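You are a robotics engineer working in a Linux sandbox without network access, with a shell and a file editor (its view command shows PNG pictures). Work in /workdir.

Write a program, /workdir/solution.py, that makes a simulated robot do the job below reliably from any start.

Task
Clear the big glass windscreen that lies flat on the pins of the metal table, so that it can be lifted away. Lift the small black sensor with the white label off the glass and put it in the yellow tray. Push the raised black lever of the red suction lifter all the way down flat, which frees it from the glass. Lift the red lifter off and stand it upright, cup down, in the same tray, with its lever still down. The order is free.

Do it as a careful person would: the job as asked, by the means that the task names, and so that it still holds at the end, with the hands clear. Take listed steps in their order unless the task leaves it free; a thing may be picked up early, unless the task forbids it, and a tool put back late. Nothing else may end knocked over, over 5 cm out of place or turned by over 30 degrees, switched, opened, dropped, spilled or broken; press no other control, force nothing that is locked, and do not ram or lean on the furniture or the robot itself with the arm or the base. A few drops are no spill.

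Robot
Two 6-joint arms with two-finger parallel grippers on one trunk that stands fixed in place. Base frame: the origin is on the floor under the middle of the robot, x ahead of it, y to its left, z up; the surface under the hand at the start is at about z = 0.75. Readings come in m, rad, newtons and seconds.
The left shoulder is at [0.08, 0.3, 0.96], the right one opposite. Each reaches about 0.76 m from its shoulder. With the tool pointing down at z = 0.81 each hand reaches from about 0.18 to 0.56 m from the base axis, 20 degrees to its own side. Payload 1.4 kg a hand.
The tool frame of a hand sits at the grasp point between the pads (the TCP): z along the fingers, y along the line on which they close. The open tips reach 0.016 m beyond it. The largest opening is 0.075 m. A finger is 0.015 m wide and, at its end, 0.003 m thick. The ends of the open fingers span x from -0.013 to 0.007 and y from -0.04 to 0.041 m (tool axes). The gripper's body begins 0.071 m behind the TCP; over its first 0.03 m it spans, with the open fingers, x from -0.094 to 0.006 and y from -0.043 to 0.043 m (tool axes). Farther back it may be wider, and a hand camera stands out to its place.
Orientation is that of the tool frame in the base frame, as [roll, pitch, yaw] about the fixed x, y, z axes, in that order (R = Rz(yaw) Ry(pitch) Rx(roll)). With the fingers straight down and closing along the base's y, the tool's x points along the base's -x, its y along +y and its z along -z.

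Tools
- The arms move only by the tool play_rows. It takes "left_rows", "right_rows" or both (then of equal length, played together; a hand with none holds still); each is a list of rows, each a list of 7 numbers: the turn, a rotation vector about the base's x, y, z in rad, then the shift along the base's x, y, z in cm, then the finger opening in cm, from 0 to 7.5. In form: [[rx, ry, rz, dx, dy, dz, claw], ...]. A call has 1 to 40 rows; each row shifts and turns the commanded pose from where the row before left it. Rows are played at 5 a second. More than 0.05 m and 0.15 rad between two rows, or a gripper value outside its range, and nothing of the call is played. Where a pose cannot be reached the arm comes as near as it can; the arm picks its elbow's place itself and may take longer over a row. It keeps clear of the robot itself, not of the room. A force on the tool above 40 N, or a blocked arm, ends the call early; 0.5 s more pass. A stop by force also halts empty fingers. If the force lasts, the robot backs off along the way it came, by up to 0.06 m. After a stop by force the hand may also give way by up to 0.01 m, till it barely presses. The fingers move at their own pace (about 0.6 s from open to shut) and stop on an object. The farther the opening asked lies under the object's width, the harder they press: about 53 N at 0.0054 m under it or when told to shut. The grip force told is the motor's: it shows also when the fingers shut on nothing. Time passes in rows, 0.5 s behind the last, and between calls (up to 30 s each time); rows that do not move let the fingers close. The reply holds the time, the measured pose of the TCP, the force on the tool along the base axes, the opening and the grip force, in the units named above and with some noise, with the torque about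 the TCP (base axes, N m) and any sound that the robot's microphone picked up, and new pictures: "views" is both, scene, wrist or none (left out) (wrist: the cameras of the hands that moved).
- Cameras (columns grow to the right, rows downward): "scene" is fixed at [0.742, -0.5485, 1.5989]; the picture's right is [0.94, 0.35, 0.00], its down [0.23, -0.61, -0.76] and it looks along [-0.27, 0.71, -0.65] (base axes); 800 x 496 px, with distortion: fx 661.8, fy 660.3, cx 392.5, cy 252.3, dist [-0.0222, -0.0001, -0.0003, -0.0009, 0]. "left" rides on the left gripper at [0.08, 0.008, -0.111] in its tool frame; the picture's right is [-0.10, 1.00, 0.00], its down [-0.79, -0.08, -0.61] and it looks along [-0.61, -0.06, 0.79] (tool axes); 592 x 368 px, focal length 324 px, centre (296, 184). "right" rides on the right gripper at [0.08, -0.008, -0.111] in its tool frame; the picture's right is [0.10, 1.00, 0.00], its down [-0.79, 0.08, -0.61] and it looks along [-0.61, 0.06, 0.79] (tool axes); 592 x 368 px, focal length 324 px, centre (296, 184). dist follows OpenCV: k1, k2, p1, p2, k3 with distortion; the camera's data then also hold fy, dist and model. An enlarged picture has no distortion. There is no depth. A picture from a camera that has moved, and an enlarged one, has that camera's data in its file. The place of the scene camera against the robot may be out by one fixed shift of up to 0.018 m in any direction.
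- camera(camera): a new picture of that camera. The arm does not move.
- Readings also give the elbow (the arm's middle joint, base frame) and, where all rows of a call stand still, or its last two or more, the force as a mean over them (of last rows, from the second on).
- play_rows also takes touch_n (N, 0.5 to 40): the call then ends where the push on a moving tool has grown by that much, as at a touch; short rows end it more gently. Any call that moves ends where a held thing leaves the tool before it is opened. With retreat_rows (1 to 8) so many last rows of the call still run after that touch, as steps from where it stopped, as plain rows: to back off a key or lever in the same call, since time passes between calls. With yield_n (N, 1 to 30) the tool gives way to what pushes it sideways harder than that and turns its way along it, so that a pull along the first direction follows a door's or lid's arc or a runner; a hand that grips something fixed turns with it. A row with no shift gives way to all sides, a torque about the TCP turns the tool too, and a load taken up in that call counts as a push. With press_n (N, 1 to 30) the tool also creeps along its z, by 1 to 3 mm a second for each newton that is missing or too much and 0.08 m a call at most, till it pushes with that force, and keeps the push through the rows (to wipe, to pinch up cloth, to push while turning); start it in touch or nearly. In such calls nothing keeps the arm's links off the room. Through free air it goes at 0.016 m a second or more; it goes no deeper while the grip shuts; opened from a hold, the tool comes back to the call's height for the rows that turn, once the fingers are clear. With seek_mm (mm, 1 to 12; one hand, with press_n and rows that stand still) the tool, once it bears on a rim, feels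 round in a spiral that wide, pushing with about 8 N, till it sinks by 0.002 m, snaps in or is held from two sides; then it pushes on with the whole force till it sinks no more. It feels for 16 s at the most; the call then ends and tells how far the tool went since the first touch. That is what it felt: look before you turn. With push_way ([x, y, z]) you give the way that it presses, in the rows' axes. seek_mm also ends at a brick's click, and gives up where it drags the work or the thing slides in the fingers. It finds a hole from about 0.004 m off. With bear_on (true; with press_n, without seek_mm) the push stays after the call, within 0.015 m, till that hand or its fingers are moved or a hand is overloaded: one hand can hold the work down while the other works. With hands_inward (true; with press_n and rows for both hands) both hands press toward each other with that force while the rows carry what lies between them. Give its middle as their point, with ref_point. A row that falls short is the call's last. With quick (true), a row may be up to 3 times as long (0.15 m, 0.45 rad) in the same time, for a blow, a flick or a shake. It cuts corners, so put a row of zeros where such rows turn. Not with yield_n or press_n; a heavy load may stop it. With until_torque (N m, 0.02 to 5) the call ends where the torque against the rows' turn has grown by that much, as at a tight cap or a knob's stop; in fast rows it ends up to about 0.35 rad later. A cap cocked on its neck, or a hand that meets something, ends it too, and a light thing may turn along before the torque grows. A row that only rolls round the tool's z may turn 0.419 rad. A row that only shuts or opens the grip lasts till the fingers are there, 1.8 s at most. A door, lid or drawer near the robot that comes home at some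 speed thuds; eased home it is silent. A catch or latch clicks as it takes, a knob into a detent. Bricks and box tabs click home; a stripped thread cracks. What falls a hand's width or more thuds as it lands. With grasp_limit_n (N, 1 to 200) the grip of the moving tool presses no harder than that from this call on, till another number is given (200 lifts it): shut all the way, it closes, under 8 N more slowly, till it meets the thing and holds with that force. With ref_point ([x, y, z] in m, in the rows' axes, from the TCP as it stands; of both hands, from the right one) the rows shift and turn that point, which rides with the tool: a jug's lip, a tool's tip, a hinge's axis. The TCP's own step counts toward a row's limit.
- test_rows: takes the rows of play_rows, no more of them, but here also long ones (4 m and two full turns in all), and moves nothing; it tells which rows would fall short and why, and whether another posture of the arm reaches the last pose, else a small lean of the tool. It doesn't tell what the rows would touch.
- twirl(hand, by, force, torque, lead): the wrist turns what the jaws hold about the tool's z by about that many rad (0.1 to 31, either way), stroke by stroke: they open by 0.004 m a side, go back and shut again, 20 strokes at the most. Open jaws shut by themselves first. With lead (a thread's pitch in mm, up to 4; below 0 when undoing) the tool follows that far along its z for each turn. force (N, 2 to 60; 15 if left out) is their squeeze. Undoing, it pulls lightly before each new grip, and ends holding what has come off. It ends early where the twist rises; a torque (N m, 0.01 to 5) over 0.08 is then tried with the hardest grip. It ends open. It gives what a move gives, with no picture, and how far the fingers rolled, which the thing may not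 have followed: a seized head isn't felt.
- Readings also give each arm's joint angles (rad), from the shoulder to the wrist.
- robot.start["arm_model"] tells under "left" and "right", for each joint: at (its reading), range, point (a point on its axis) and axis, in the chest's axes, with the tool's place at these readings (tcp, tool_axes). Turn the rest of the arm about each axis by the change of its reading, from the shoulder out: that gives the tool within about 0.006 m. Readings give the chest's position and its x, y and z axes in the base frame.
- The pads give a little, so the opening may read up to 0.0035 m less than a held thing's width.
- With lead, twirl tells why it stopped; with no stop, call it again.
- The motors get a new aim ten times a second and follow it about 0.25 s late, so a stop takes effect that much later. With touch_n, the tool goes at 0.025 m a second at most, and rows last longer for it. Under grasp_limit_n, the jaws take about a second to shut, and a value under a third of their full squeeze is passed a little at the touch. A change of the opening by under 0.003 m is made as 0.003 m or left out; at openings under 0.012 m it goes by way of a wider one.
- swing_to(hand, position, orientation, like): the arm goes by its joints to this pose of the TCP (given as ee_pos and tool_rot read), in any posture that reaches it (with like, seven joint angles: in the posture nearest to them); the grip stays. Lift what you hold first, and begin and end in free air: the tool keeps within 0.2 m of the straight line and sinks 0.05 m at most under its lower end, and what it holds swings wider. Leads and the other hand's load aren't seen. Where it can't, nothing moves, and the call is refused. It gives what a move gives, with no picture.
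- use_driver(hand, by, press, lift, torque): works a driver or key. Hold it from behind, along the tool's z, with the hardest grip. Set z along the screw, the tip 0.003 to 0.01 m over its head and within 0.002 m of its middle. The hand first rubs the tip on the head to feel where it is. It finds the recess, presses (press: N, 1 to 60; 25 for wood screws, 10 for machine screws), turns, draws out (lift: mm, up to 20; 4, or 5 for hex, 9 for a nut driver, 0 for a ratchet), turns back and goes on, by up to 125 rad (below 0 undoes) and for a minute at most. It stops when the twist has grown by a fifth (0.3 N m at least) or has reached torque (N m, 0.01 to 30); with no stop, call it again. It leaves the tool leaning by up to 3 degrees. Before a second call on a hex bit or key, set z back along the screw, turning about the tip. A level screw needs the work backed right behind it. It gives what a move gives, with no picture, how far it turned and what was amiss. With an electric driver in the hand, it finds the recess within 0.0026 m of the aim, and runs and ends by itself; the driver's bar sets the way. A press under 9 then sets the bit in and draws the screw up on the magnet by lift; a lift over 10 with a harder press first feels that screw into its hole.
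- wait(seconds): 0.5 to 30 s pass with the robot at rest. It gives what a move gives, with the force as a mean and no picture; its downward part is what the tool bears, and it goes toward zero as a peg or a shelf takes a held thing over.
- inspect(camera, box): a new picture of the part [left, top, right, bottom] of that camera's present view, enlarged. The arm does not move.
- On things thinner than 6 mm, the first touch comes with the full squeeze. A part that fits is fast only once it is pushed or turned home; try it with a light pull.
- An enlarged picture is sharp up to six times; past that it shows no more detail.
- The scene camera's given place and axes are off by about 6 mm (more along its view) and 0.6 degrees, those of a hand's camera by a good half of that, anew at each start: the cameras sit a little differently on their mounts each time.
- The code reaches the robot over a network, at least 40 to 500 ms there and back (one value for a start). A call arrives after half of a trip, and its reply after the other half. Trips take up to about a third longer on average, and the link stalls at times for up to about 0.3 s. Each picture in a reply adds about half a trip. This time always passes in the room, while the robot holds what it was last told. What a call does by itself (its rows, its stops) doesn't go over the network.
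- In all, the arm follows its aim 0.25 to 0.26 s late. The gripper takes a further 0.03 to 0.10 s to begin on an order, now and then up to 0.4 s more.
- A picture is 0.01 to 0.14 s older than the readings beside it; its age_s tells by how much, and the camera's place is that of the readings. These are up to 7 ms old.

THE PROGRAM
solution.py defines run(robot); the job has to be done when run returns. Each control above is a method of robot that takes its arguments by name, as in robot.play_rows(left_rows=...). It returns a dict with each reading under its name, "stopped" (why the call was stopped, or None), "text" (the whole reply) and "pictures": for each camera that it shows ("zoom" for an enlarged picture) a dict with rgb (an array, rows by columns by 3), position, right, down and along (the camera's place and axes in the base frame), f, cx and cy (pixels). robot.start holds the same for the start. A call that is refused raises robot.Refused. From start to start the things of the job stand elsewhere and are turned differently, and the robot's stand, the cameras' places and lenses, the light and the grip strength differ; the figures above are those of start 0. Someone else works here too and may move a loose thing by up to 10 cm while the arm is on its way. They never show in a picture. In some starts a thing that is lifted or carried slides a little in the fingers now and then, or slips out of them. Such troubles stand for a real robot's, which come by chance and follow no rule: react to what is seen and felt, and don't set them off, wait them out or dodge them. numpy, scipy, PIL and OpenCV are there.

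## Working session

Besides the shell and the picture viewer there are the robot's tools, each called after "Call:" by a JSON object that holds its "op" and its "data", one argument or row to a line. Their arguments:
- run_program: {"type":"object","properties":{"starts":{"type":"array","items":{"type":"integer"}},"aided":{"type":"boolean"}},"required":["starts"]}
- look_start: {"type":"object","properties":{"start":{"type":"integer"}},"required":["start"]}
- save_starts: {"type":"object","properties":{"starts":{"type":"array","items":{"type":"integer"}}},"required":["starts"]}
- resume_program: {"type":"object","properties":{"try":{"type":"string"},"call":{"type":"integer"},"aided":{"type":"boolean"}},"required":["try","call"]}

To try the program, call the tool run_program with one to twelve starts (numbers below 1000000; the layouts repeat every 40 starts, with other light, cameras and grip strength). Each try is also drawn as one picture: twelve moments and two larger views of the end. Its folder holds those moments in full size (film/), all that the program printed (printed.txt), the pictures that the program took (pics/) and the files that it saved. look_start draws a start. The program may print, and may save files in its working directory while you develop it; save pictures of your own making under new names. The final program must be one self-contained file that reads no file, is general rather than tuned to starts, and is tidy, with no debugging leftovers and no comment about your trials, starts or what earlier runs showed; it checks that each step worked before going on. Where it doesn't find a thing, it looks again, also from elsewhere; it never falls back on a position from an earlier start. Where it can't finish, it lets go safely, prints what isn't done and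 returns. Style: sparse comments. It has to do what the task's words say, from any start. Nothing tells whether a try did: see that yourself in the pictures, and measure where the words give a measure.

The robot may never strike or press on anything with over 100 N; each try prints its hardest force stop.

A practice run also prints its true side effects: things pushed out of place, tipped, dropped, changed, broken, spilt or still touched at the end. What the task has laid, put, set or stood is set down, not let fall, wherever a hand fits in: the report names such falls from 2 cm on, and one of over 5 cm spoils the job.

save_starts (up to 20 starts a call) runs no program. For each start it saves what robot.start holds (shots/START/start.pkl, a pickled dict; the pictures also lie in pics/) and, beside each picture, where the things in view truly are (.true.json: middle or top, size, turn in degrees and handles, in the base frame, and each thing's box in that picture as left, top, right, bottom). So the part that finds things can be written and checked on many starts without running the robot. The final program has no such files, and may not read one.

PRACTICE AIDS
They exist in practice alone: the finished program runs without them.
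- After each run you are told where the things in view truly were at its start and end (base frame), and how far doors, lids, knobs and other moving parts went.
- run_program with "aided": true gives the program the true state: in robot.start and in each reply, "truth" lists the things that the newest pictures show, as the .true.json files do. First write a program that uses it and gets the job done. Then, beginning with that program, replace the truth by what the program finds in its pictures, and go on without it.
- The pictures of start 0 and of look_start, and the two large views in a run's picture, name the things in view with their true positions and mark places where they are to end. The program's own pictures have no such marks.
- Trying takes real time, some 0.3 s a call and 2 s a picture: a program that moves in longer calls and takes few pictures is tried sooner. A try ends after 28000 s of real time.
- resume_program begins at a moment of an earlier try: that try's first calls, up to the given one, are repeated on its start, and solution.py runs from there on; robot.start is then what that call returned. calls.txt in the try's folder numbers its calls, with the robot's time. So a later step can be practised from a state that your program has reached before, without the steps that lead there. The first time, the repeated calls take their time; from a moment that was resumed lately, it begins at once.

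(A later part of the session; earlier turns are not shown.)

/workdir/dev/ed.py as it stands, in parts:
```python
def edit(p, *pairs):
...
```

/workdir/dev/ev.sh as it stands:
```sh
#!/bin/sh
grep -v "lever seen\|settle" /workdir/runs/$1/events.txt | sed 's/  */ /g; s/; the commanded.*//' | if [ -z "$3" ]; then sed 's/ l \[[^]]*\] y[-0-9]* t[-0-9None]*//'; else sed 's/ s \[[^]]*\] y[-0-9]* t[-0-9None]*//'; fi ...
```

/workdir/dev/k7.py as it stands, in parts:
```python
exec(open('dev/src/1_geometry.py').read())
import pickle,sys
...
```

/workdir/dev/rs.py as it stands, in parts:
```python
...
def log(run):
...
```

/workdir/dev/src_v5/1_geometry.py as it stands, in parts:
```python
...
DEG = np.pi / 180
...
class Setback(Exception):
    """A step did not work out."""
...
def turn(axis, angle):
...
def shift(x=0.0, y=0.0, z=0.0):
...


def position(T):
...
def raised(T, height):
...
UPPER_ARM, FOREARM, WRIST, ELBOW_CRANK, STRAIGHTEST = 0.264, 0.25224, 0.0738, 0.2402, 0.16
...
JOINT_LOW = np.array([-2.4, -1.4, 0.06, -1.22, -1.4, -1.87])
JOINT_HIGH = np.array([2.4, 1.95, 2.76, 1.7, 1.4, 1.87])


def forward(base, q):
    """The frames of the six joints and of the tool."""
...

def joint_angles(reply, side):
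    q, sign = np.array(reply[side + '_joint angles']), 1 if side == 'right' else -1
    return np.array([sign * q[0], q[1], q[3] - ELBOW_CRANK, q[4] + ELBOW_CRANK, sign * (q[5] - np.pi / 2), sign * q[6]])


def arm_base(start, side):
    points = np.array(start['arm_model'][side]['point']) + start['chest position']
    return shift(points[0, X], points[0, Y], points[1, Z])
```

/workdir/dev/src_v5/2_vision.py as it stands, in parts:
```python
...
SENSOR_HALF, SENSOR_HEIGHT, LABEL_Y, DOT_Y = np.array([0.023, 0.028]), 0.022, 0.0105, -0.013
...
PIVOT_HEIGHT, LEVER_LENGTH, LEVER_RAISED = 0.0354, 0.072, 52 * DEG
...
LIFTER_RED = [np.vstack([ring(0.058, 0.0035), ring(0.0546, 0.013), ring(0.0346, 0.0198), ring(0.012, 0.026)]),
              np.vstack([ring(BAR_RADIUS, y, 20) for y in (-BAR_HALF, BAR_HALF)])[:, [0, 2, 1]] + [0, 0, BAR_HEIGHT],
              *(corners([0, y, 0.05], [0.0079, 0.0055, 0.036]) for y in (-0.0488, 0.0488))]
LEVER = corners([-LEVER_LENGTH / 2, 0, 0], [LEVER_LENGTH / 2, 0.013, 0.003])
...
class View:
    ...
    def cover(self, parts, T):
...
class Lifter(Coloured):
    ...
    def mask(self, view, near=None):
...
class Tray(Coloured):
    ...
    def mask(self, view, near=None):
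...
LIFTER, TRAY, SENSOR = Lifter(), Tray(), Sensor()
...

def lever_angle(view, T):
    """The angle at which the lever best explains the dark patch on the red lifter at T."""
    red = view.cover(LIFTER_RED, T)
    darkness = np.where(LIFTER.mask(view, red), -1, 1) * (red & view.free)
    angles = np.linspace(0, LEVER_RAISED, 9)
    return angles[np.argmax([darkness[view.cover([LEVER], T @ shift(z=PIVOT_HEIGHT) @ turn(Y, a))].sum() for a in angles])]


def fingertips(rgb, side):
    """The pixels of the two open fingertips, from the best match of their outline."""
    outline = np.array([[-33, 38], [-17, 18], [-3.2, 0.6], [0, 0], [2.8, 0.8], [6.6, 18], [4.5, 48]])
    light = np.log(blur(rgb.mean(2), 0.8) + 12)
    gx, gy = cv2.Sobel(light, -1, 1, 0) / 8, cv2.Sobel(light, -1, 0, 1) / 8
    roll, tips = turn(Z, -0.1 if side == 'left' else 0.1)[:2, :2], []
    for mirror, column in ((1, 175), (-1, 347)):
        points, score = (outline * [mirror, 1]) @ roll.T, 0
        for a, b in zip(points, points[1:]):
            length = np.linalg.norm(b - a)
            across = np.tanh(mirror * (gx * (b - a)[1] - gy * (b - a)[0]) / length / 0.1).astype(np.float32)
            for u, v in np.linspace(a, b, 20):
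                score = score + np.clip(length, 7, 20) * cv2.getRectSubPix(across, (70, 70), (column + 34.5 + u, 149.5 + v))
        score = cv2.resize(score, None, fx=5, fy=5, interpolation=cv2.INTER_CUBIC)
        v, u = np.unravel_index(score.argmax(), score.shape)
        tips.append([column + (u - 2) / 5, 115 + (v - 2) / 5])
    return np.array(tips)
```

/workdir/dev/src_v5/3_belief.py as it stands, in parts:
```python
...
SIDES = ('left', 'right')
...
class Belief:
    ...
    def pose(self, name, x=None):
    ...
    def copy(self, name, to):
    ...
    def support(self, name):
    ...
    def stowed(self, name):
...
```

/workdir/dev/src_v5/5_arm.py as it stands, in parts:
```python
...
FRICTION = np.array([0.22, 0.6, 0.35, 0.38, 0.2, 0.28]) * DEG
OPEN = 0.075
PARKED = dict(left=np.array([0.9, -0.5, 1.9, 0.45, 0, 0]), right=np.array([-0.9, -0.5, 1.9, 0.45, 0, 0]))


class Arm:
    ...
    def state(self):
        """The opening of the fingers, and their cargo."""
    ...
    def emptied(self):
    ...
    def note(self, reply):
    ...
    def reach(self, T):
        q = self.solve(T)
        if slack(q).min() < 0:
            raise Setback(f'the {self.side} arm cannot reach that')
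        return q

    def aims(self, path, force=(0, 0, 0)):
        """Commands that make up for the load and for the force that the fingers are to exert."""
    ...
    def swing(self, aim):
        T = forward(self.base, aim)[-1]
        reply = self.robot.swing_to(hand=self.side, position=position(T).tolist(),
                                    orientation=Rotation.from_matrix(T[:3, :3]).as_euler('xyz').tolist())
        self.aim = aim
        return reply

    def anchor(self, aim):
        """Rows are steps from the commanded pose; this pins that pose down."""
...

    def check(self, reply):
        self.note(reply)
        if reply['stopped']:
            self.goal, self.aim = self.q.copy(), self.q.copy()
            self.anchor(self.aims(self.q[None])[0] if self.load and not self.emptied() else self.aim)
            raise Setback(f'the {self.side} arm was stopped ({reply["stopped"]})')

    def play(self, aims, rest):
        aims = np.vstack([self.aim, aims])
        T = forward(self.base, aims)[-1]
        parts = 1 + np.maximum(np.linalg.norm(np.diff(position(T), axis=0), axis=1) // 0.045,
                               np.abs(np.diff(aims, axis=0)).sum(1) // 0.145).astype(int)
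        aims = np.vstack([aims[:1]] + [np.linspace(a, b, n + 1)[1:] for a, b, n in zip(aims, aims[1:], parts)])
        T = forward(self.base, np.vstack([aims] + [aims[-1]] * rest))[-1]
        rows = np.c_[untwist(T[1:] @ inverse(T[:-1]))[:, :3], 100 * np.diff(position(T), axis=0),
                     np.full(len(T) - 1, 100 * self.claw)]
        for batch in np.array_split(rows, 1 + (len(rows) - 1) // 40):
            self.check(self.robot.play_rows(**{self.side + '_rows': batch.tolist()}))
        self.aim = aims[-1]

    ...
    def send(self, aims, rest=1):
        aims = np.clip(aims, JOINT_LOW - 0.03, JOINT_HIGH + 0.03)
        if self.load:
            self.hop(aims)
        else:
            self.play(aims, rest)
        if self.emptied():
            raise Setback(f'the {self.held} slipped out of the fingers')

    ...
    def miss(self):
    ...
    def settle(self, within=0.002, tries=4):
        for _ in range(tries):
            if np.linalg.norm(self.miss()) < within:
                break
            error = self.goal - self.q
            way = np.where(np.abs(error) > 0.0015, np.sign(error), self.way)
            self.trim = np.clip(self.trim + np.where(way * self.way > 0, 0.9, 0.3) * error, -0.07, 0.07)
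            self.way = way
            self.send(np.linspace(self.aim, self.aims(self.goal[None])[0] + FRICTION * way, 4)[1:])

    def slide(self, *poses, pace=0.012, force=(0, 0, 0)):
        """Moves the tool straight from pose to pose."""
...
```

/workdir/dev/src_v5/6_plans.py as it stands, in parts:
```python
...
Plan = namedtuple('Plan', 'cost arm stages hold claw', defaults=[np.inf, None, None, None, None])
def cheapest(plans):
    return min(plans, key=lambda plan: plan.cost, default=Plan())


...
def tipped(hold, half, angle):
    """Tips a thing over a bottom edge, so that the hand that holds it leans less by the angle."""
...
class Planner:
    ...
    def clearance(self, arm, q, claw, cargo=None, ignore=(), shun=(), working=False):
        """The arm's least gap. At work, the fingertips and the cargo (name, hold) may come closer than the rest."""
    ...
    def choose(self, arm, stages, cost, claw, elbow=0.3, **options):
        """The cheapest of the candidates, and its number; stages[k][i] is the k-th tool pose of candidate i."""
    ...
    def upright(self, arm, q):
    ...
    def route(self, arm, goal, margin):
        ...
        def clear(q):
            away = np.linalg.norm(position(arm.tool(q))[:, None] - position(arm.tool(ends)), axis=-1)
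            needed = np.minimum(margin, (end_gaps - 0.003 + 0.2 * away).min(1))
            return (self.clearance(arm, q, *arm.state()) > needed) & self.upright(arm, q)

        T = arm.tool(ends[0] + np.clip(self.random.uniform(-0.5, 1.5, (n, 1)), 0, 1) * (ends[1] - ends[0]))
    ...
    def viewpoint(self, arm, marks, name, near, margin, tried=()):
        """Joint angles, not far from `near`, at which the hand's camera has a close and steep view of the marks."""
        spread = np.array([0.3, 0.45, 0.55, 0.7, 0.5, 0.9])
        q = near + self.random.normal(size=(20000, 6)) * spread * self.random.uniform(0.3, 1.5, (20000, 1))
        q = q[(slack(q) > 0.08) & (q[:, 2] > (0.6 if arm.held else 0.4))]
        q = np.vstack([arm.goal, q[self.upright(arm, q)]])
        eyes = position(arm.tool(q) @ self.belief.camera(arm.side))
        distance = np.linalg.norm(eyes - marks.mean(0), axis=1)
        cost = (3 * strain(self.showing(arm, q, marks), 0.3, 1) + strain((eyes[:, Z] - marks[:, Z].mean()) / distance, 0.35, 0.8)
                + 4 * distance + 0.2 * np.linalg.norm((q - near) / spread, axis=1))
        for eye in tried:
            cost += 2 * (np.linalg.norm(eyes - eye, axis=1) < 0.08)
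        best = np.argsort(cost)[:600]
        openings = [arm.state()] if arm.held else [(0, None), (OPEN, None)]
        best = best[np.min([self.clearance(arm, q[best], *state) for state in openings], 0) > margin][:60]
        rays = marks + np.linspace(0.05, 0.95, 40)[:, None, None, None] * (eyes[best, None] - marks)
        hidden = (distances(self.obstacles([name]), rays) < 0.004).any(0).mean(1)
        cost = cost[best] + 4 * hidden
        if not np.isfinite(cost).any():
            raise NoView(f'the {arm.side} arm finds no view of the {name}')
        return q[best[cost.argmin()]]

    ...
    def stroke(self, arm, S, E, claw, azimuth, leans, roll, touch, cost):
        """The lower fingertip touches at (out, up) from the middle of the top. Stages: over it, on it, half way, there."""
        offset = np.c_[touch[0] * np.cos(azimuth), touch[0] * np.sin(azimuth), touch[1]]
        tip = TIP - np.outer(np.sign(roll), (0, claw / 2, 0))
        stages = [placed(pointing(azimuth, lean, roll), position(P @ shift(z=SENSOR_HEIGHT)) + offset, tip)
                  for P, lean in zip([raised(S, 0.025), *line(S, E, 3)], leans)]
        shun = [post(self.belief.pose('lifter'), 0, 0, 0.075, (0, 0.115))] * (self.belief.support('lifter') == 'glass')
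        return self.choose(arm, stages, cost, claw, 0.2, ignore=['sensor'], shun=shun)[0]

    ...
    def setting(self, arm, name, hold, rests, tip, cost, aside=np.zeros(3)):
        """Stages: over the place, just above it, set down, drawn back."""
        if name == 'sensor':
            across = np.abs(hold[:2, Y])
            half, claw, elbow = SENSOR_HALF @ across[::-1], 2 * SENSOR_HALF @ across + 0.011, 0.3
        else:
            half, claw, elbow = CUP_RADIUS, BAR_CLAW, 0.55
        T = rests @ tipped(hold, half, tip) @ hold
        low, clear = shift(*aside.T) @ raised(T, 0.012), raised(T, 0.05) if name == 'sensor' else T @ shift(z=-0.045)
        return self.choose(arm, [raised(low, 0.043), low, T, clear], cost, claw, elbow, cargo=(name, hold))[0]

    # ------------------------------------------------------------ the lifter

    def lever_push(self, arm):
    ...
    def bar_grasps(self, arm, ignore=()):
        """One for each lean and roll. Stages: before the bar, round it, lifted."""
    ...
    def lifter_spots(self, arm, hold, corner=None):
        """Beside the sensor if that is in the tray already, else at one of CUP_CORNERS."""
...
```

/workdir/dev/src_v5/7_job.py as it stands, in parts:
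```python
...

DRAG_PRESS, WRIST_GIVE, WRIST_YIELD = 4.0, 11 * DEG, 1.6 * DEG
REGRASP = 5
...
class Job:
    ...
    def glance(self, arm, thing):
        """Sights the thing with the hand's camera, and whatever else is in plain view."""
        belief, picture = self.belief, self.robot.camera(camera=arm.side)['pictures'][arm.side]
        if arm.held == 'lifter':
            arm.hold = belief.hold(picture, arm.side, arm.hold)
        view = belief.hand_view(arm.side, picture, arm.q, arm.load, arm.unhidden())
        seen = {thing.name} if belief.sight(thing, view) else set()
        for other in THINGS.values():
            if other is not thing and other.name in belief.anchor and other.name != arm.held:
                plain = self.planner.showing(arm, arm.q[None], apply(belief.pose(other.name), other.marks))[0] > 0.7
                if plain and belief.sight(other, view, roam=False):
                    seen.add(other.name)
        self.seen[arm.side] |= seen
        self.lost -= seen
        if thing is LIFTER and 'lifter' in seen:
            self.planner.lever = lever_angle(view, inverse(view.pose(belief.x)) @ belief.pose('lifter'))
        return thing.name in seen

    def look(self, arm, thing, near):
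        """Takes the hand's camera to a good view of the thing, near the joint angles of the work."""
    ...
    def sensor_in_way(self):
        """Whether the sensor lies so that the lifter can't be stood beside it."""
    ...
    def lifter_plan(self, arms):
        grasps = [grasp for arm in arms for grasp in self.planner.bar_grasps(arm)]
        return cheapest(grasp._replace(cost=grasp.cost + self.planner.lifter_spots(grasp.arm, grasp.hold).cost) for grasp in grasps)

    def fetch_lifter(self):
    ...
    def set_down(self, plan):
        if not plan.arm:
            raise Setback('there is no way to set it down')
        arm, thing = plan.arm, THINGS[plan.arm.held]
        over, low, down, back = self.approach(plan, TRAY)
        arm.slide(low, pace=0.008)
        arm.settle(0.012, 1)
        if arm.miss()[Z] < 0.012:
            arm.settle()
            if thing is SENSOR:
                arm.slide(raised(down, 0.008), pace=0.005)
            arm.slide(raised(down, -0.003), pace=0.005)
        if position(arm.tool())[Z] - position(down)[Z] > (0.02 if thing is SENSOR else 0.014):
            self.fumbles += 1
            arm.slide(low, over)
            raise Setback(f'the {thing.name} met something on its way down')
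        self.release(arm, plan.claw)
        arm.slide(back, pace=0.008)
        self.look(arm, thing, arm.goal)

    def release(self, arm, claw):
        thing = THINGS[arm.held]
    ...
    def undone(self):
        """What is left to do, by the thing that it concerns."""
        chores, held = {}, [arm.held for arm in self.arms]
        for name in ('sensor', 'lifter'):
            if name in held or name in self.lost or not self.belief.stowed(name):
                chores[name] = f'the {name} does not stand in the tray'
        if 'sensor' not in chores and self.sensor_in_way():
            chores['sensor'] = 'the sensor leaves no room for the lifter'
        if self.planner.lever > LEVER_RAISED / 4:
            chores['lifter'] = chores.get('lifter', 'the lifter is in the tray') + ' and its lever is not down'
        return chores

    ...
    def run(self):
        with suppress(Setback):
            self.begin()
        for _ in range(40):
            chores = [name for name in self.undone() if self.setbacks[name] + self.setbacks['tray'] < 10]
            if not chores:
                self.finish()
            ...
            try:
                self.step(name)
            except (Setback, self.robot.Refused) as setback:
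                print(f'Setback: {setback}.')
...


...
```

```bash
cd /workdir && cat > /tmp/e.py <<'E'
exec(open('dev/ed.py').read())
edit('1_geometry.py',
('''def joint_angles(reply, side):''','''def straighter_by(q, elbow):
    """The change that bends an elbow straighter than that, and leaves the hand's direction alone."""
    return np.maximum(elbow - q[..., 2:3], 0) * BENDING


def joint_angles(reply, side):'''),
('''def arm_base(start, side):''','''def as_read(q, side):
    sign = 1 if side == 'right' else -1
    return np.array([sign * q[0], q[1], 0, q[2] + ELBOW_CRANK, q[3] - ELBOW_CRANK, sign * q[4] + np.pi / 2, sign * q[5]])


def arm_base(start, side):'''),
('''JOINT_HIGH = np.array([2.4, 1.95, 2.76, 1.7, 1.4, 1.87])
''','''JOINT_HIGH = np.array([2.4, 1.95, 2.76, 1.7, 1.4, 1.87])
BENDING = np.array([0, -0.49, 1, -0.51, 0, 0])
'''))
edit('1_geometry.py',
(('def straighter_by','def joint_angles'),'''def bent(q, least):
    """Shortens an arm whose elbow is straighter than that."""
    return q + np.maximum(least - q[..., 2:3], 0) * BENDING


'''))
edit('5_arm.py',
('OPEN = 0.075\n','OPEN = 0.075\nELBOW_TIPS_OVER, ELBOW_AT_WORK, ELBOW_UNDER_WAY = 0.09, 0.22, 0.4\n'),
('''cannot reach that')
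        return q
''','''cannot reach that')
        return bent(q, ELBOW_AT_WORK)
'''),
('''        reply = self.robot.swing_to(hand=self.side, position=position(T).tolist(),
''','''        reply = self.robot.swing_to(hand=self.side, position=position(T).tolist(), like=as_read(aim, self.side).tolist(),
'''),
(('    def check(self, reply):','    def play('),'''    def check(self, reply):
        self.note(reply)
        trouble = reply['stopped'] or self.q[2] < ELBOW_TIPS_OVER and 'it is overstretched'
        if trouble:
            self.goal = bent(self.q, ELBOW_UNDER_WAY) - [0, 0.04 * (self.q[2] < ELBOW_UNDER_WAY), 0, 0, 0, 0]
            self.aim = self.aims(self.goal[None])[0] if self.load and not self.emptied() else self.goal.copy()
            self.anchor(self.aim)
            raise Setback(f'the {self.side} arm had to stop ({trouble})')

'''),
('''        aims = np.clip(aims, JOINT_LOW - 0.03, JOINT_HIGH + 0.03)
''','''        aims = bent(np.clip(aims, JOINT_LOW - 0.03, JOINT_HIGH + 0.03), ELBOW_AT_WORK)
'''),
('''            error = self.goal - self.q
''','''            error = self.goal - self.q
            error -= error[2] * BENDING * (self.goal[2] < ELBOW_UNDER_WAY)
'''))
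edit('6_plans.py',
('''    return min(plans, key=lambda plan: plan.cost, default=Plan())''','''    return min([Plan(), *plans], key=lambda plan: plan.cost)'''),
('''            return (self.clearance(arm, q, *arm.state()) > needed) & self.upright(arm, q)
''','''            elbow = np.minimum(ELBOW_UNDER_WAY, (ends[:, 2] - 0.01 + 0.3 * np.abs(q[:, None] - ends).max(-1)).min(1))
            return (self.clearance(arm, q, *arm.state()) > needed) & (q[:, 2] > elbow) & self.upright(arm, q)
'''),
("(q[:, 2] > (0.6 if arm.held else 0.4))","(q[:, 2] > ELBOW_UNDER_WAY + 0.2 * bool(arm.held))"),
("return self.choose(arm, stages, cost, claw, 0.2, ignore=['sensor'], shun=shun)[0]","return self.choose(arm, stages, cost, claw, ELBOW_AT_WORK - 0.02, ignore=['sensor'], shun=shun)[0]"),
('''        T = rests @ tipped(hold, half, tip) @ hold
''','''        T = rests @ tipped(hold, half, tip)
        if name == 'sensor':
            middle = shift(z=SENSOR_HEIGHT / 2)
            T = shift(*(position(rests @ middle) - position(T @ middle)).T[:2]) @ T
        T = T @ hold
'''))
edit('2_vision.py',
(('def lever_angle','def fingertips'),'''def lever_angle(view, T, believed):
    """The angle at which the lever explains the dark patch on the red lifter at T clearly better than as believed."""
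    red = view.cover(LIFTER_RED, T)
    darkness = np.where(LIFTER.mask(view, red), -1, 1) * (red & view.free)
    angles = np.r_[believed, np.linspace(0, LEVER_RAISED, 9)]
    scores = [darkness[view.cover([LEVER], T @ shift(z=PIVOT_HEIGHT) @ turn(Y, a))].sum() for a in angles]
    scores[0] += 0.25 * LEVER_LENGTH * 0.026 * (view.f / T[Z, 3]) ** 2
    return angles[np.argmax(scores)]


'''))
edit('7_job.py',
("@ belief.pose('lifter'))\n        return thing.name in seen","@ belief.pose('lifter'), self.planner.lever)\n        return thing.name in seen"),
('''        grasps = [grasp for arm in arms for grasp in self.planner.bar_grasps(arm)]
        return cheapest(grasp._replace(cost=grasp.cost + self.planner.lifter_spots(grasp.arm, grasp.hold).cost) for grasp in grasps)
''','''        regrasp = 2 * REGRASP if self.belief.support('lifter') == 'glass' else np.inf
        return cheapest(grasp._replace(cost=grasp.cost + min(self.planner.lifter_spots(arm, grasp.hold).cost, regrasp))
                        for arm in arms for grasp in self.planner.bar_grasps(arm))
'''),
('''            raise Setback(f'the {thing.name} met something on its way down')
''','''            raise Setback(f'the {thing.name} met something on its way down')
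        if thing is SENSOR and arm.miss()[Z] > 0.003:
            arm.slide(raised(down, arm.miss()[Z] - 0.003), pace=0.005)
'''),
('''        arm.slide(back, pace=0.008)
        self.look(arm, thing, arm.goal)
''','''        arm.slide(back, pace=0.008)
        self.look(arm, thing, arm.goal)
        self.setbacks[thing.name] += not self.belief.stowed(thing.name)
'''),
('''        if 'sensor' not in chores and self.sensor_in_way():
            chores['sensor'] = 'the sensor leaves no room for the lifter'
''','''            elif name == 'sensor' and self.sensor_in_way():
                chores[name] = 'the sensor leaves no room for the lifter'
'''),
("except (Setback, self.robot.Refused) as setback:","except (Setback, self.robot.Refused, ValueError) as setback:"))
E
python3 /tmp/e.py && dev/build.sh && cat > /tmp/a.py <<'E'
exec(open('dev/rs.py').read())
m=[]
for run in sorted(os.listdir('runs')):
    if run[:3] not in ('031','032','033','034') or run.endswith('start0'): continue
    L=log(run); o=9;el=9
    for e in L[1:]:
        for s in SIDES:
            if s+'_joint angles' in e['reply']:
                q=joint_angles(e['reply'],s); o=min(o,0.02+UPPER_ARM*np.sin(q[1])+FOREARM*np.sin(q[1]+q[2])+WRIST*np.sin(q[1:4].sum())); el=min(el,q[2])
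    print(run,'%.2f %.2f'%(o,el),end=' | ')
E
OMP_NUM_THREADS=1 python3 /tmp/a.py
```

```text
1770 solution.py
031_start29 0.21 0.63 | 031_start30 0.21 0.58 | 031_start31 0.21 0.39 | 031_start32 0.21 0.62 | 031_start33 0.21 0.68 | 031_start34 0.21 0.26 | 031_start36 0.21 0.48 | 031_start37 0.21 0.59 | 031_start38 0.21 0.20 | 032_start13 0.21 0.18 | 032_start16 0.21 0.13 | 032_start39 0.21 0.19 | 033_start13 0.21 0.48 | 033_start34 0.21 0.20 | 033_start39 0.21 0.69 | 034_start27 0.21 0.45 | 034_start34 0.21 0.36 | 034_start36 0.21 0.40 | 034_start38 0.21 0.59 | 034_start40 0.21 0.05 | 
```

Call:
{"op": "run_program", "data": {
  "starts": [0,40,80,36],
  "aided": true
}}

```text
start 0: the program ran to its end; ended at 548 s after 243 calls; force stops 0; side effects: none; picture: runs/035_start0/film.png
truly, at the start (base frame, m): rain sensor middle [0.784, -0.043, 0.98], turned 12.0 degrees; kit tray top [0.369, 0.077, 0.754], turned -63.0 degrees; red lifter lever middle [0.704, 0.106, 1.014], turned to 51.9 degrees (shut 0.0, open 52.0); suction lifter middle [0.72, 0.106, 1.005], turned -90.0 degrees; near stop roller middle [0.594, -0.19, 0.901], turned to 0.0 degrees (shut 0.0, open 360.0); kit tray middle [0.369, 0.077, 0.767], turned -63.0 degrees; far stop roller middle [0.594, -0.56, 0.901], turned to 0.0 degrees (shut 0.0, open 360.0)
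truly, at the end (base frame, m): rain sensor middle [0.372, -0.003, 0.765], turned 115.0 degrees; kit tray top [0.371, 0.076, 0.754], turned -63.0 degrees; red lifter lever middle [0.345, 0.083, 0.791], turned to -0.0 degrees (shut 0.0, open 52.0); suction lifter middle [0.363, 0.104, 0.802], turned -41.0 degrees
truly, parts that move: red lifter lever turns from 0 (shut) to 52 (open) degrees: 51.9 at the start, -0 to 51.9 on the way, -0 at the end; near stop roller turns from 0 (shut) to 360 (open) degrees: 0 at the start, 0 to 0 on the way, 0 at the end; far stop roller turns from 0 (shut) to 360 (open) degrees: 0 at the start, 0 to 0 on the way, 0 at the end; glass feeler slides from 0 (shut) to 25 (open) mm: 10.8 at the start, 10.8 to 10.8 on the way, 10.8 at the end
Setback: the sensor did not follow the finger.
Setback: the right arm had to stop (stopped in row 5 (right hand): the arm was blocked (hand on something outside); the commanded pose is now the measured one).
Setback: the right arm cannot reach that.
Setback: the right arm had to stop (stopped in row 5 (right hand): the arm was blocked (hand on something outside); the commanded pose is now the measured one).
Done.
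calls 243 time 548.1 cpu 100

start 40: the program ran to its end; ended at 548 s after 233 calls; force stops 0; side effects: none; picture: runs/035_start40/film.png
truly, at the start (base frame, m): rain sensor middle [0.784, -0.043, 0.98], turned 12.0 degrees; kit tray top [0.369, 0.077, 0.754], turned -63.0 degrees; red lifter lever middle [0.704, 0.106, 1.014], turned to 51.9 degrees (shut 0.0, open 52.0); suction lifter middle [0.72, 0.106, 1.005], turned -90.0 degrees; near stop roller middle [0.594, -0.19, 0.901], turned to 0.0 degrees (shut 0.0, open 360.0); kit tray middle [0.369, 0.077, 0.767], turned -63.0 degrees; far stop roller middle [0.594, -0.56, 0.901], turned to 0.0 degrees (shut 0.0, open 360.0)
truly, at the end (base frame, m): rain sensor middle [0.377, 0.155, 0.765], turned 94.0 degrees; kit tray top [0.37, 0.08, 0.754], turned -63.0 degrees; red lifter lever middle [0.358, 0.042, 0.791], turned to -0.0 degrees (shut 0.0, open 52.0); suction lifter middle [0.38, 0.057, 0.802], turned -57.0 degrees
truly, parts that move: red lifter lever turns from 0 (shut) to 52 (open) degrees: 51.9 at the start, -0 to 51.9 on the way, -0 at the end; near stop roller turns from 0 (shut) to 360 (open) degrees: 0 at the start, 0 to 0 on the way, 0 at the end; far stop roller turns from 0 (shut) to 360 (open) degrees: 0 at the start, 0 to 0 on the way, 0 at the end; glass feeler slides from 0 (shut) to 25 (open) mm: 10.8 at the start, 10.8 to 10.8 on the way, 10.8 at the end
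Setback: the sensor did not follow the finger.
Setback: the right arm cannot reach that.
Setback: the right arm cannot reach that.
Done.
calls 233 time 547.4 cpu 96

start 80: the program ran to its end; ended at 522 s after 201 calls; force stops 0; side effects: none; picture: runs/035_start80/film.png
truly, at the start (base frame, m): rain sensor middle [0.784, -0.043, 0.98], turned 12.0 degrees; kit tray top [0.369, 0.077, 0.754], turned -63.0 degrees; red lifter lever middle [0.704, 0.106, 1.014], turned to 51.9 degrees (shut 0.0, open 52.0); suction lifter middle [0.72, 0.106, 1.005], turned -90.0 degrees; near stop roller middle [0.594, -0.19, 0.901], turned to 0.0 degrees (shut 0.0, open 360.0); kit tray middle [0.369, 0.077, 0.767], turned -63.0 degrees; far stop roller middle [0.594, -0.56, 0.901], turned to 0.0 degrees (shut 0.0, open 360.0)
truly, at the end (base frame, m): rain sensor middle [0.373, 0.001, 0.765], turned 117.0 degrees; kit tray top [0.369, 0.078, 0.754], turned -63.0 degrees; red lifter lever middle [0.348, 0.083, 0.791], turned to -0.0 degrees (shut 0.0, open 52.0); suction lifter middle [0.365, 0.103, 0.802], turned -41.0 degrees
truly, parts that move: red lifter lever turns from 0 (shut) to 52 (open) degrees: 51.9 at the start, -0 to 51.9 on the way, -0 at the end; near stop roller turns from 0 (shut) to 360 (open) degrees: 0 at the start, 0 to 0 on the way, 0 at the end; far stop roller turns from 0 (shut) to 360 (open) degrees: 0 at the start, 0 to 0 on the way, 0 at the end; glass feeler slides from 0 (shut) to 25 (open) mm: 10.8 at the start, 10.8 to 10.8 on the way, 10.8 at the end
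Done.
calls 201 time 521.5 cpu 73

start 36: the program ran to its end; ended at 355 s after 139 calls; force stops 0; side effects: none; picture: runs/035_start36/film.png
truly, at the start (base frame, m): rain sensor middle [0.613, -0.157, 0.983], turned -59.0 degrees; kit tray top [0.3, 0.102, 0.754], turned 78.0 degrees; red lifter lever middle [0.554, 0.056, 1.014], turned to 51.9 degrees (shut 0.0, open 52.0); suction lifter middle [0.57, 0.056, 1.005], turned -90.0 degrees; near stop roller middle [0.444, -0.24, 0.901], turned to 0.0 degrees (shut 0.0, open 360.0); kit tray middle [0.3, 0.102, 0.767], turned 78.0 degrees; glass feeler middle [0.69, 0.37, 0.88], slid to 0.0108 (shut 0.0, open 0.025)
truly, at the end (base frame, m): rain sensor middle [0.281, 0.177, 0.765], turned 88.0 degrees; kit tray top [0.302, 0.103, 0.754], turned 78.0 degrees; red lifter lever middle [0.281, 0.084, 0.791], turned to -0.0 degrees (shut 0.0, open 52.0); suction lifter middle [0.308, 0.084, 0.802], turned -90.0 degrees; near stop roller middle [0.444, -0.24, 0.901], turned to 0.0 degrees (shut 0.0, open 360.0)
truly, parts that move: red lifter lever turns from 0 (shut) to 52 (open) degrees: 51.9 at the start, 0 to 51.9 on the way, -0 at the end; near stop roller turns from 0 (shut) to 360 (open) degrees: 0 at the start, 0 to 0 on the way, 0 at the end; glass feeler slides from 0 (shut) to 25 (open) mm: 10.8 at the start, 10.8 to 10.8 on the way, 10.8 at the end
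Done.
calls 139 time 354.2 cpu 47
```

```bash
cd /workdir && dev/ev.sh 035_start0 10-125 | grep -v "sight\|LOOK\|FETCH\|travel" | cut -c1-110 | head -90; cat > /tmp/a.py <<'E'
exec(open('dev/rs.py').read())
for run in ['034_start0','034_start40','035_start0','035_start40','035_start80','032_start13','032_start16','032_start39']:
    L=log(run); ev=[int(l.split()[0]) for l in open(f'runs/{run}/events.txt') if 'DRAG_SENSOR' in l]; o=[]
    for n in ev:
        e=L[n+2]
        if e['name']!='play_rows': continue
        side=[k for k in e['args'] if 'rows' in k][0][:-5]; a=e['arms'][side]; base=arm_base(L[0],side)
        T=forward(base,a['aim'])[-1]; rows=np.array(e['args'][side+'_rows'])
        p=position(T)+rows[:,3:6].sum(0)/100; q=joint_angles(e['reply'],side)
        o.append('%.0f/%.1f%s'%(1000*np.linalg.norm(p-position(forward(base,q)[-1])),np.linalg.norm(rows[:,:3].sum(0))/DEG,'B' if e['reply']['stopped'] else ''))
    print(run,' '.join(o))
E
OMP_NUM_THREADS=1 python3 /tmp/a.py
```

```text
 11 50.0 APPROACH cost 11.2 lean 82
 12 53.0 grip 0.04 0.0401 s [784 -43 980] y12 t4
 15 62.5 slide [-1 0 -8] [ 769 -56 1033] s [784 -43 980] y12 t4 51.9
 16 63.8 DRAG_SENSOR
 17 66.2 slide [-1 1 5] [ 769 -55 1021] s [784 -43 980] y12 t4 51.9
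 18 67.8 slide [-1 1 -1] [ 769 -55 1016] s [785 -43 979] y12 t4 51.9
 19 70.9 slide [-1 1 -2] [ 762 -58 1016] s [784 -43 981] y13 t5 51.9
 20 72.5 slide [0 2 1] [ 763 -57 1018] s [784 -43 980] y12 t4 51.9
 21 74.3 slide [ 0 1 -6] [ 761 -58 1035] s [783 -43 980] y12 t4 51.9
 23 76.7 SETBACK in drag_sensor the sensor did not follow the finger
 23 76.7 SETBACK in fetch_sensor the sensor did not follow the finger
 25 82.0 APPROACH cost 11.5 lean 82
 28 87.6 slide [ 0 2 -1] [ 767 -54 1040] s [783 -43 980] y12 t4 51.9
 32 93.0 DRAG_SENSOR
 33 95.3 slide [0 1 3] [ 769 -54 1020] s [784 -43 980] y12 t4 51.9
 34 96.9 slide [0 0 1] [ 769 -56 1017] s [784 -43 979] y13 t4 51.9
 35 100.5 slide [ 1 0 -1] [ 760 -59 1016] s [783 -43 981] y13 t5 51.9
 36 102.0 slide [1 0 1] [ 760 -58 1018] s [782 -43 980] y12 t4 51.9
 37 103.8 slide [ 1 1 -8] [ 759 -59 1033] s [782 -43 980] y12 t4 51.9
 41 112.1 APPROACH cost 11.1 lean 82
 44 118.0 slide [-1 0 -7] [ 764 -53 1034] s [782 -43 980] y12 t4 51.9
 48 123.5 DRAG_SENSOR
 49 125.6 slide [ 1 -1 2] [ 766 -54 1019] s [782 -43 980] y12 t4 51.9
 50 127.7 STOP stopped in row 5 (right hand): the arm was blocked (hand on something outside)
 51 128.6 SETBACK in drag_sensor the right arm had to stop (stopped in row 5 (right hand): the arm was blocked
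 51 128.6 SETBACK in fetch_sensor the right arm had to stop (stopped in row 5 (right hand): the arm was blocke
 53 134.4 APPROACH cost 11.5 lean 82
 56 139.8 slide [ 1 -1 -2] [ 763 -54 1039] s [782 -43 980] y12 t4 51.9
 58 142.6 DRAG_SENSOR
 59 144.8 slide [ 1 -2 5] [ 764 -54 1021] s [782 -43 980] y12 t4 51.9
 60 146.4 slide [-1 -2 0] [ 763 -55 1016] s [782 -43 980] y12 t4 51.9
 61 150.1 slide [ 1 -1 0] [ 755 -57 1017] s [780 -44 981] y13 t5 51.9
 62 151.7 slide [1 0 2] [ 756 -56 1019] s [779 -44 980] y12 t4 51.9
 63 153.5 slide [ 1 -1 -6] [ 754 -57 1035] s [779 -44 980] y12 t4 51.9
 68 175.0 APPROACH cost 10.3 lean 80
 71 192.8 SETBACK in approach the right arm cannot reach that
 71 192.8 SETBACK in fetch_sensor the right arm cannot reach that
 73 201.0 APPROACH cost 10.5 lean 82
 76 207.4 slide [0 0 2] [ 759 -53 1043] s [778 -44 980] y12 t4 51.9
 77 208.9 DRAG_SENSOR
 78 211.1 slide [0 1 0] [ 760 -52 1017] s [778 -44 980] y12 t4 51.9
 79 213.2 STOP stopped in row 5 (right hand): the arm was blocked (hand on something outside)
 80 214.0 SETBACK in drag_sensor the right arm had to stop (stopped in row 5 (right hand): the arm was blocked
 80 214.0 SETBACK in fetch_sensor the right arm had to stop (stopped in row 5 (right hand): the arm was blocke
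 82 222.7 APPROACH cost 10.5 lean 82
 89 240.9 slide [-1 0 3] [ 758 -52 1044] s [780 -43 980] y12 t4 51.9
 90 242.3 DRAG_SENSOR
 91 244.5 slide [1 0 5] [ 760 -52 1021] s [780 -43 980] y12 t4 51.9
 92 246.0 slide [0 0 1] [ 759 -51 1018] s [781 -42 979] y12 t4 51.9
 93 250.8 slide [0 2 1] [ 745 -55 1018] s [769 -44 981] y13 t6 51.9
 94 252.4 slide [1 2 2] [ 746 -55 1020] s [769 -44 980] y13 t4 51.9
 95 254.2 slide [ 0 2 -12] [ 744 -56 1030] s [768 -44 980] y13 t4 51.9
 99 267.4 APPROACH cost 9.1 lean 80
102 274.5 slide [ 1 1 -10] [ 755 -49 1031] s [768 -44 980] y13 t4 51.9
103 276.1 DRAG_SENSOR
104 278.2 slide [0 0 6] [ 755 -49 1023] s [769 -44 980] y14 t4 51.9
105 279.8 slide [0 0 4] [ 755 -49 1021] s [770 -43 980] y13 t4 51.9
106 285.7 slide [0 2 4] [ 732 -56 1022] s [747 -48 981] y14 t4 51.9
107 287.3 slide [0 2 5] [ 732 -56 1023] s [747 -49 980] y14 t4 51.9
108 289.1 slide [ 0 2 -7] [ 731 -56 1036] s [747 -49 980] y14 t4 51.9
112 309.9 APPROACH cost 7.4 lean 78
115 315.6 slide [-1 0 -4] [ 736 -50 1039] s [747 -49 980] y14 t4 51.9
119 321.1 DRAG_SENSOR
120 323.2 slide [0 0 3] [ 738 -49 1022] s [747 -49 980] y14 t4 51.9
121 324.8 slide [0 0 1] [ 738 -49 1019] s [748 -48 980] y14 t4 51.9
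122 332.0 slide [2 2 2] [ 683 -69 1021] s [690 -69 982] y14 t3 51.9
123 333.6 slide [1 2 4] [ 683 -68 1024] s [689 -68 982] y14 t2 51.9
124 335.3 slide [ 0 1 -4] [ 681 -71 1040] s [689 -68 981] y14 t4 51.9
034_start0 51/7.0 63/8.4 68/8.4B
034_start40 45/5.9 51/6.4 60/8.1 65/8.3 64/8.1
035_start0 52/6.8 61/7.7 74/8.4B 63/8.4 68/8.4B 70/8.4 69/8.4 67/8.3
035_start40 48/6.0 54/6.5 62/7.9 63/8.4 70/8.4 67/8.4 58/8.0
035_start80 48/6.3 55/6.7 65/8.4 67/8.4 67/8.4 64/8.0
032_start13 
032_start16 
032_start39 
```

```bash
cd /workdir && sed -i 's/DRAG_PRESS, WRIST_GIVE, WRIST_YIELD = 4.0/DRAG_PRESS, WRIST_GIVE, WRIST_YIELD = 3.5/' dev/src/7_job.py && dev/build.sh
```

```text
1770 solution.py
```

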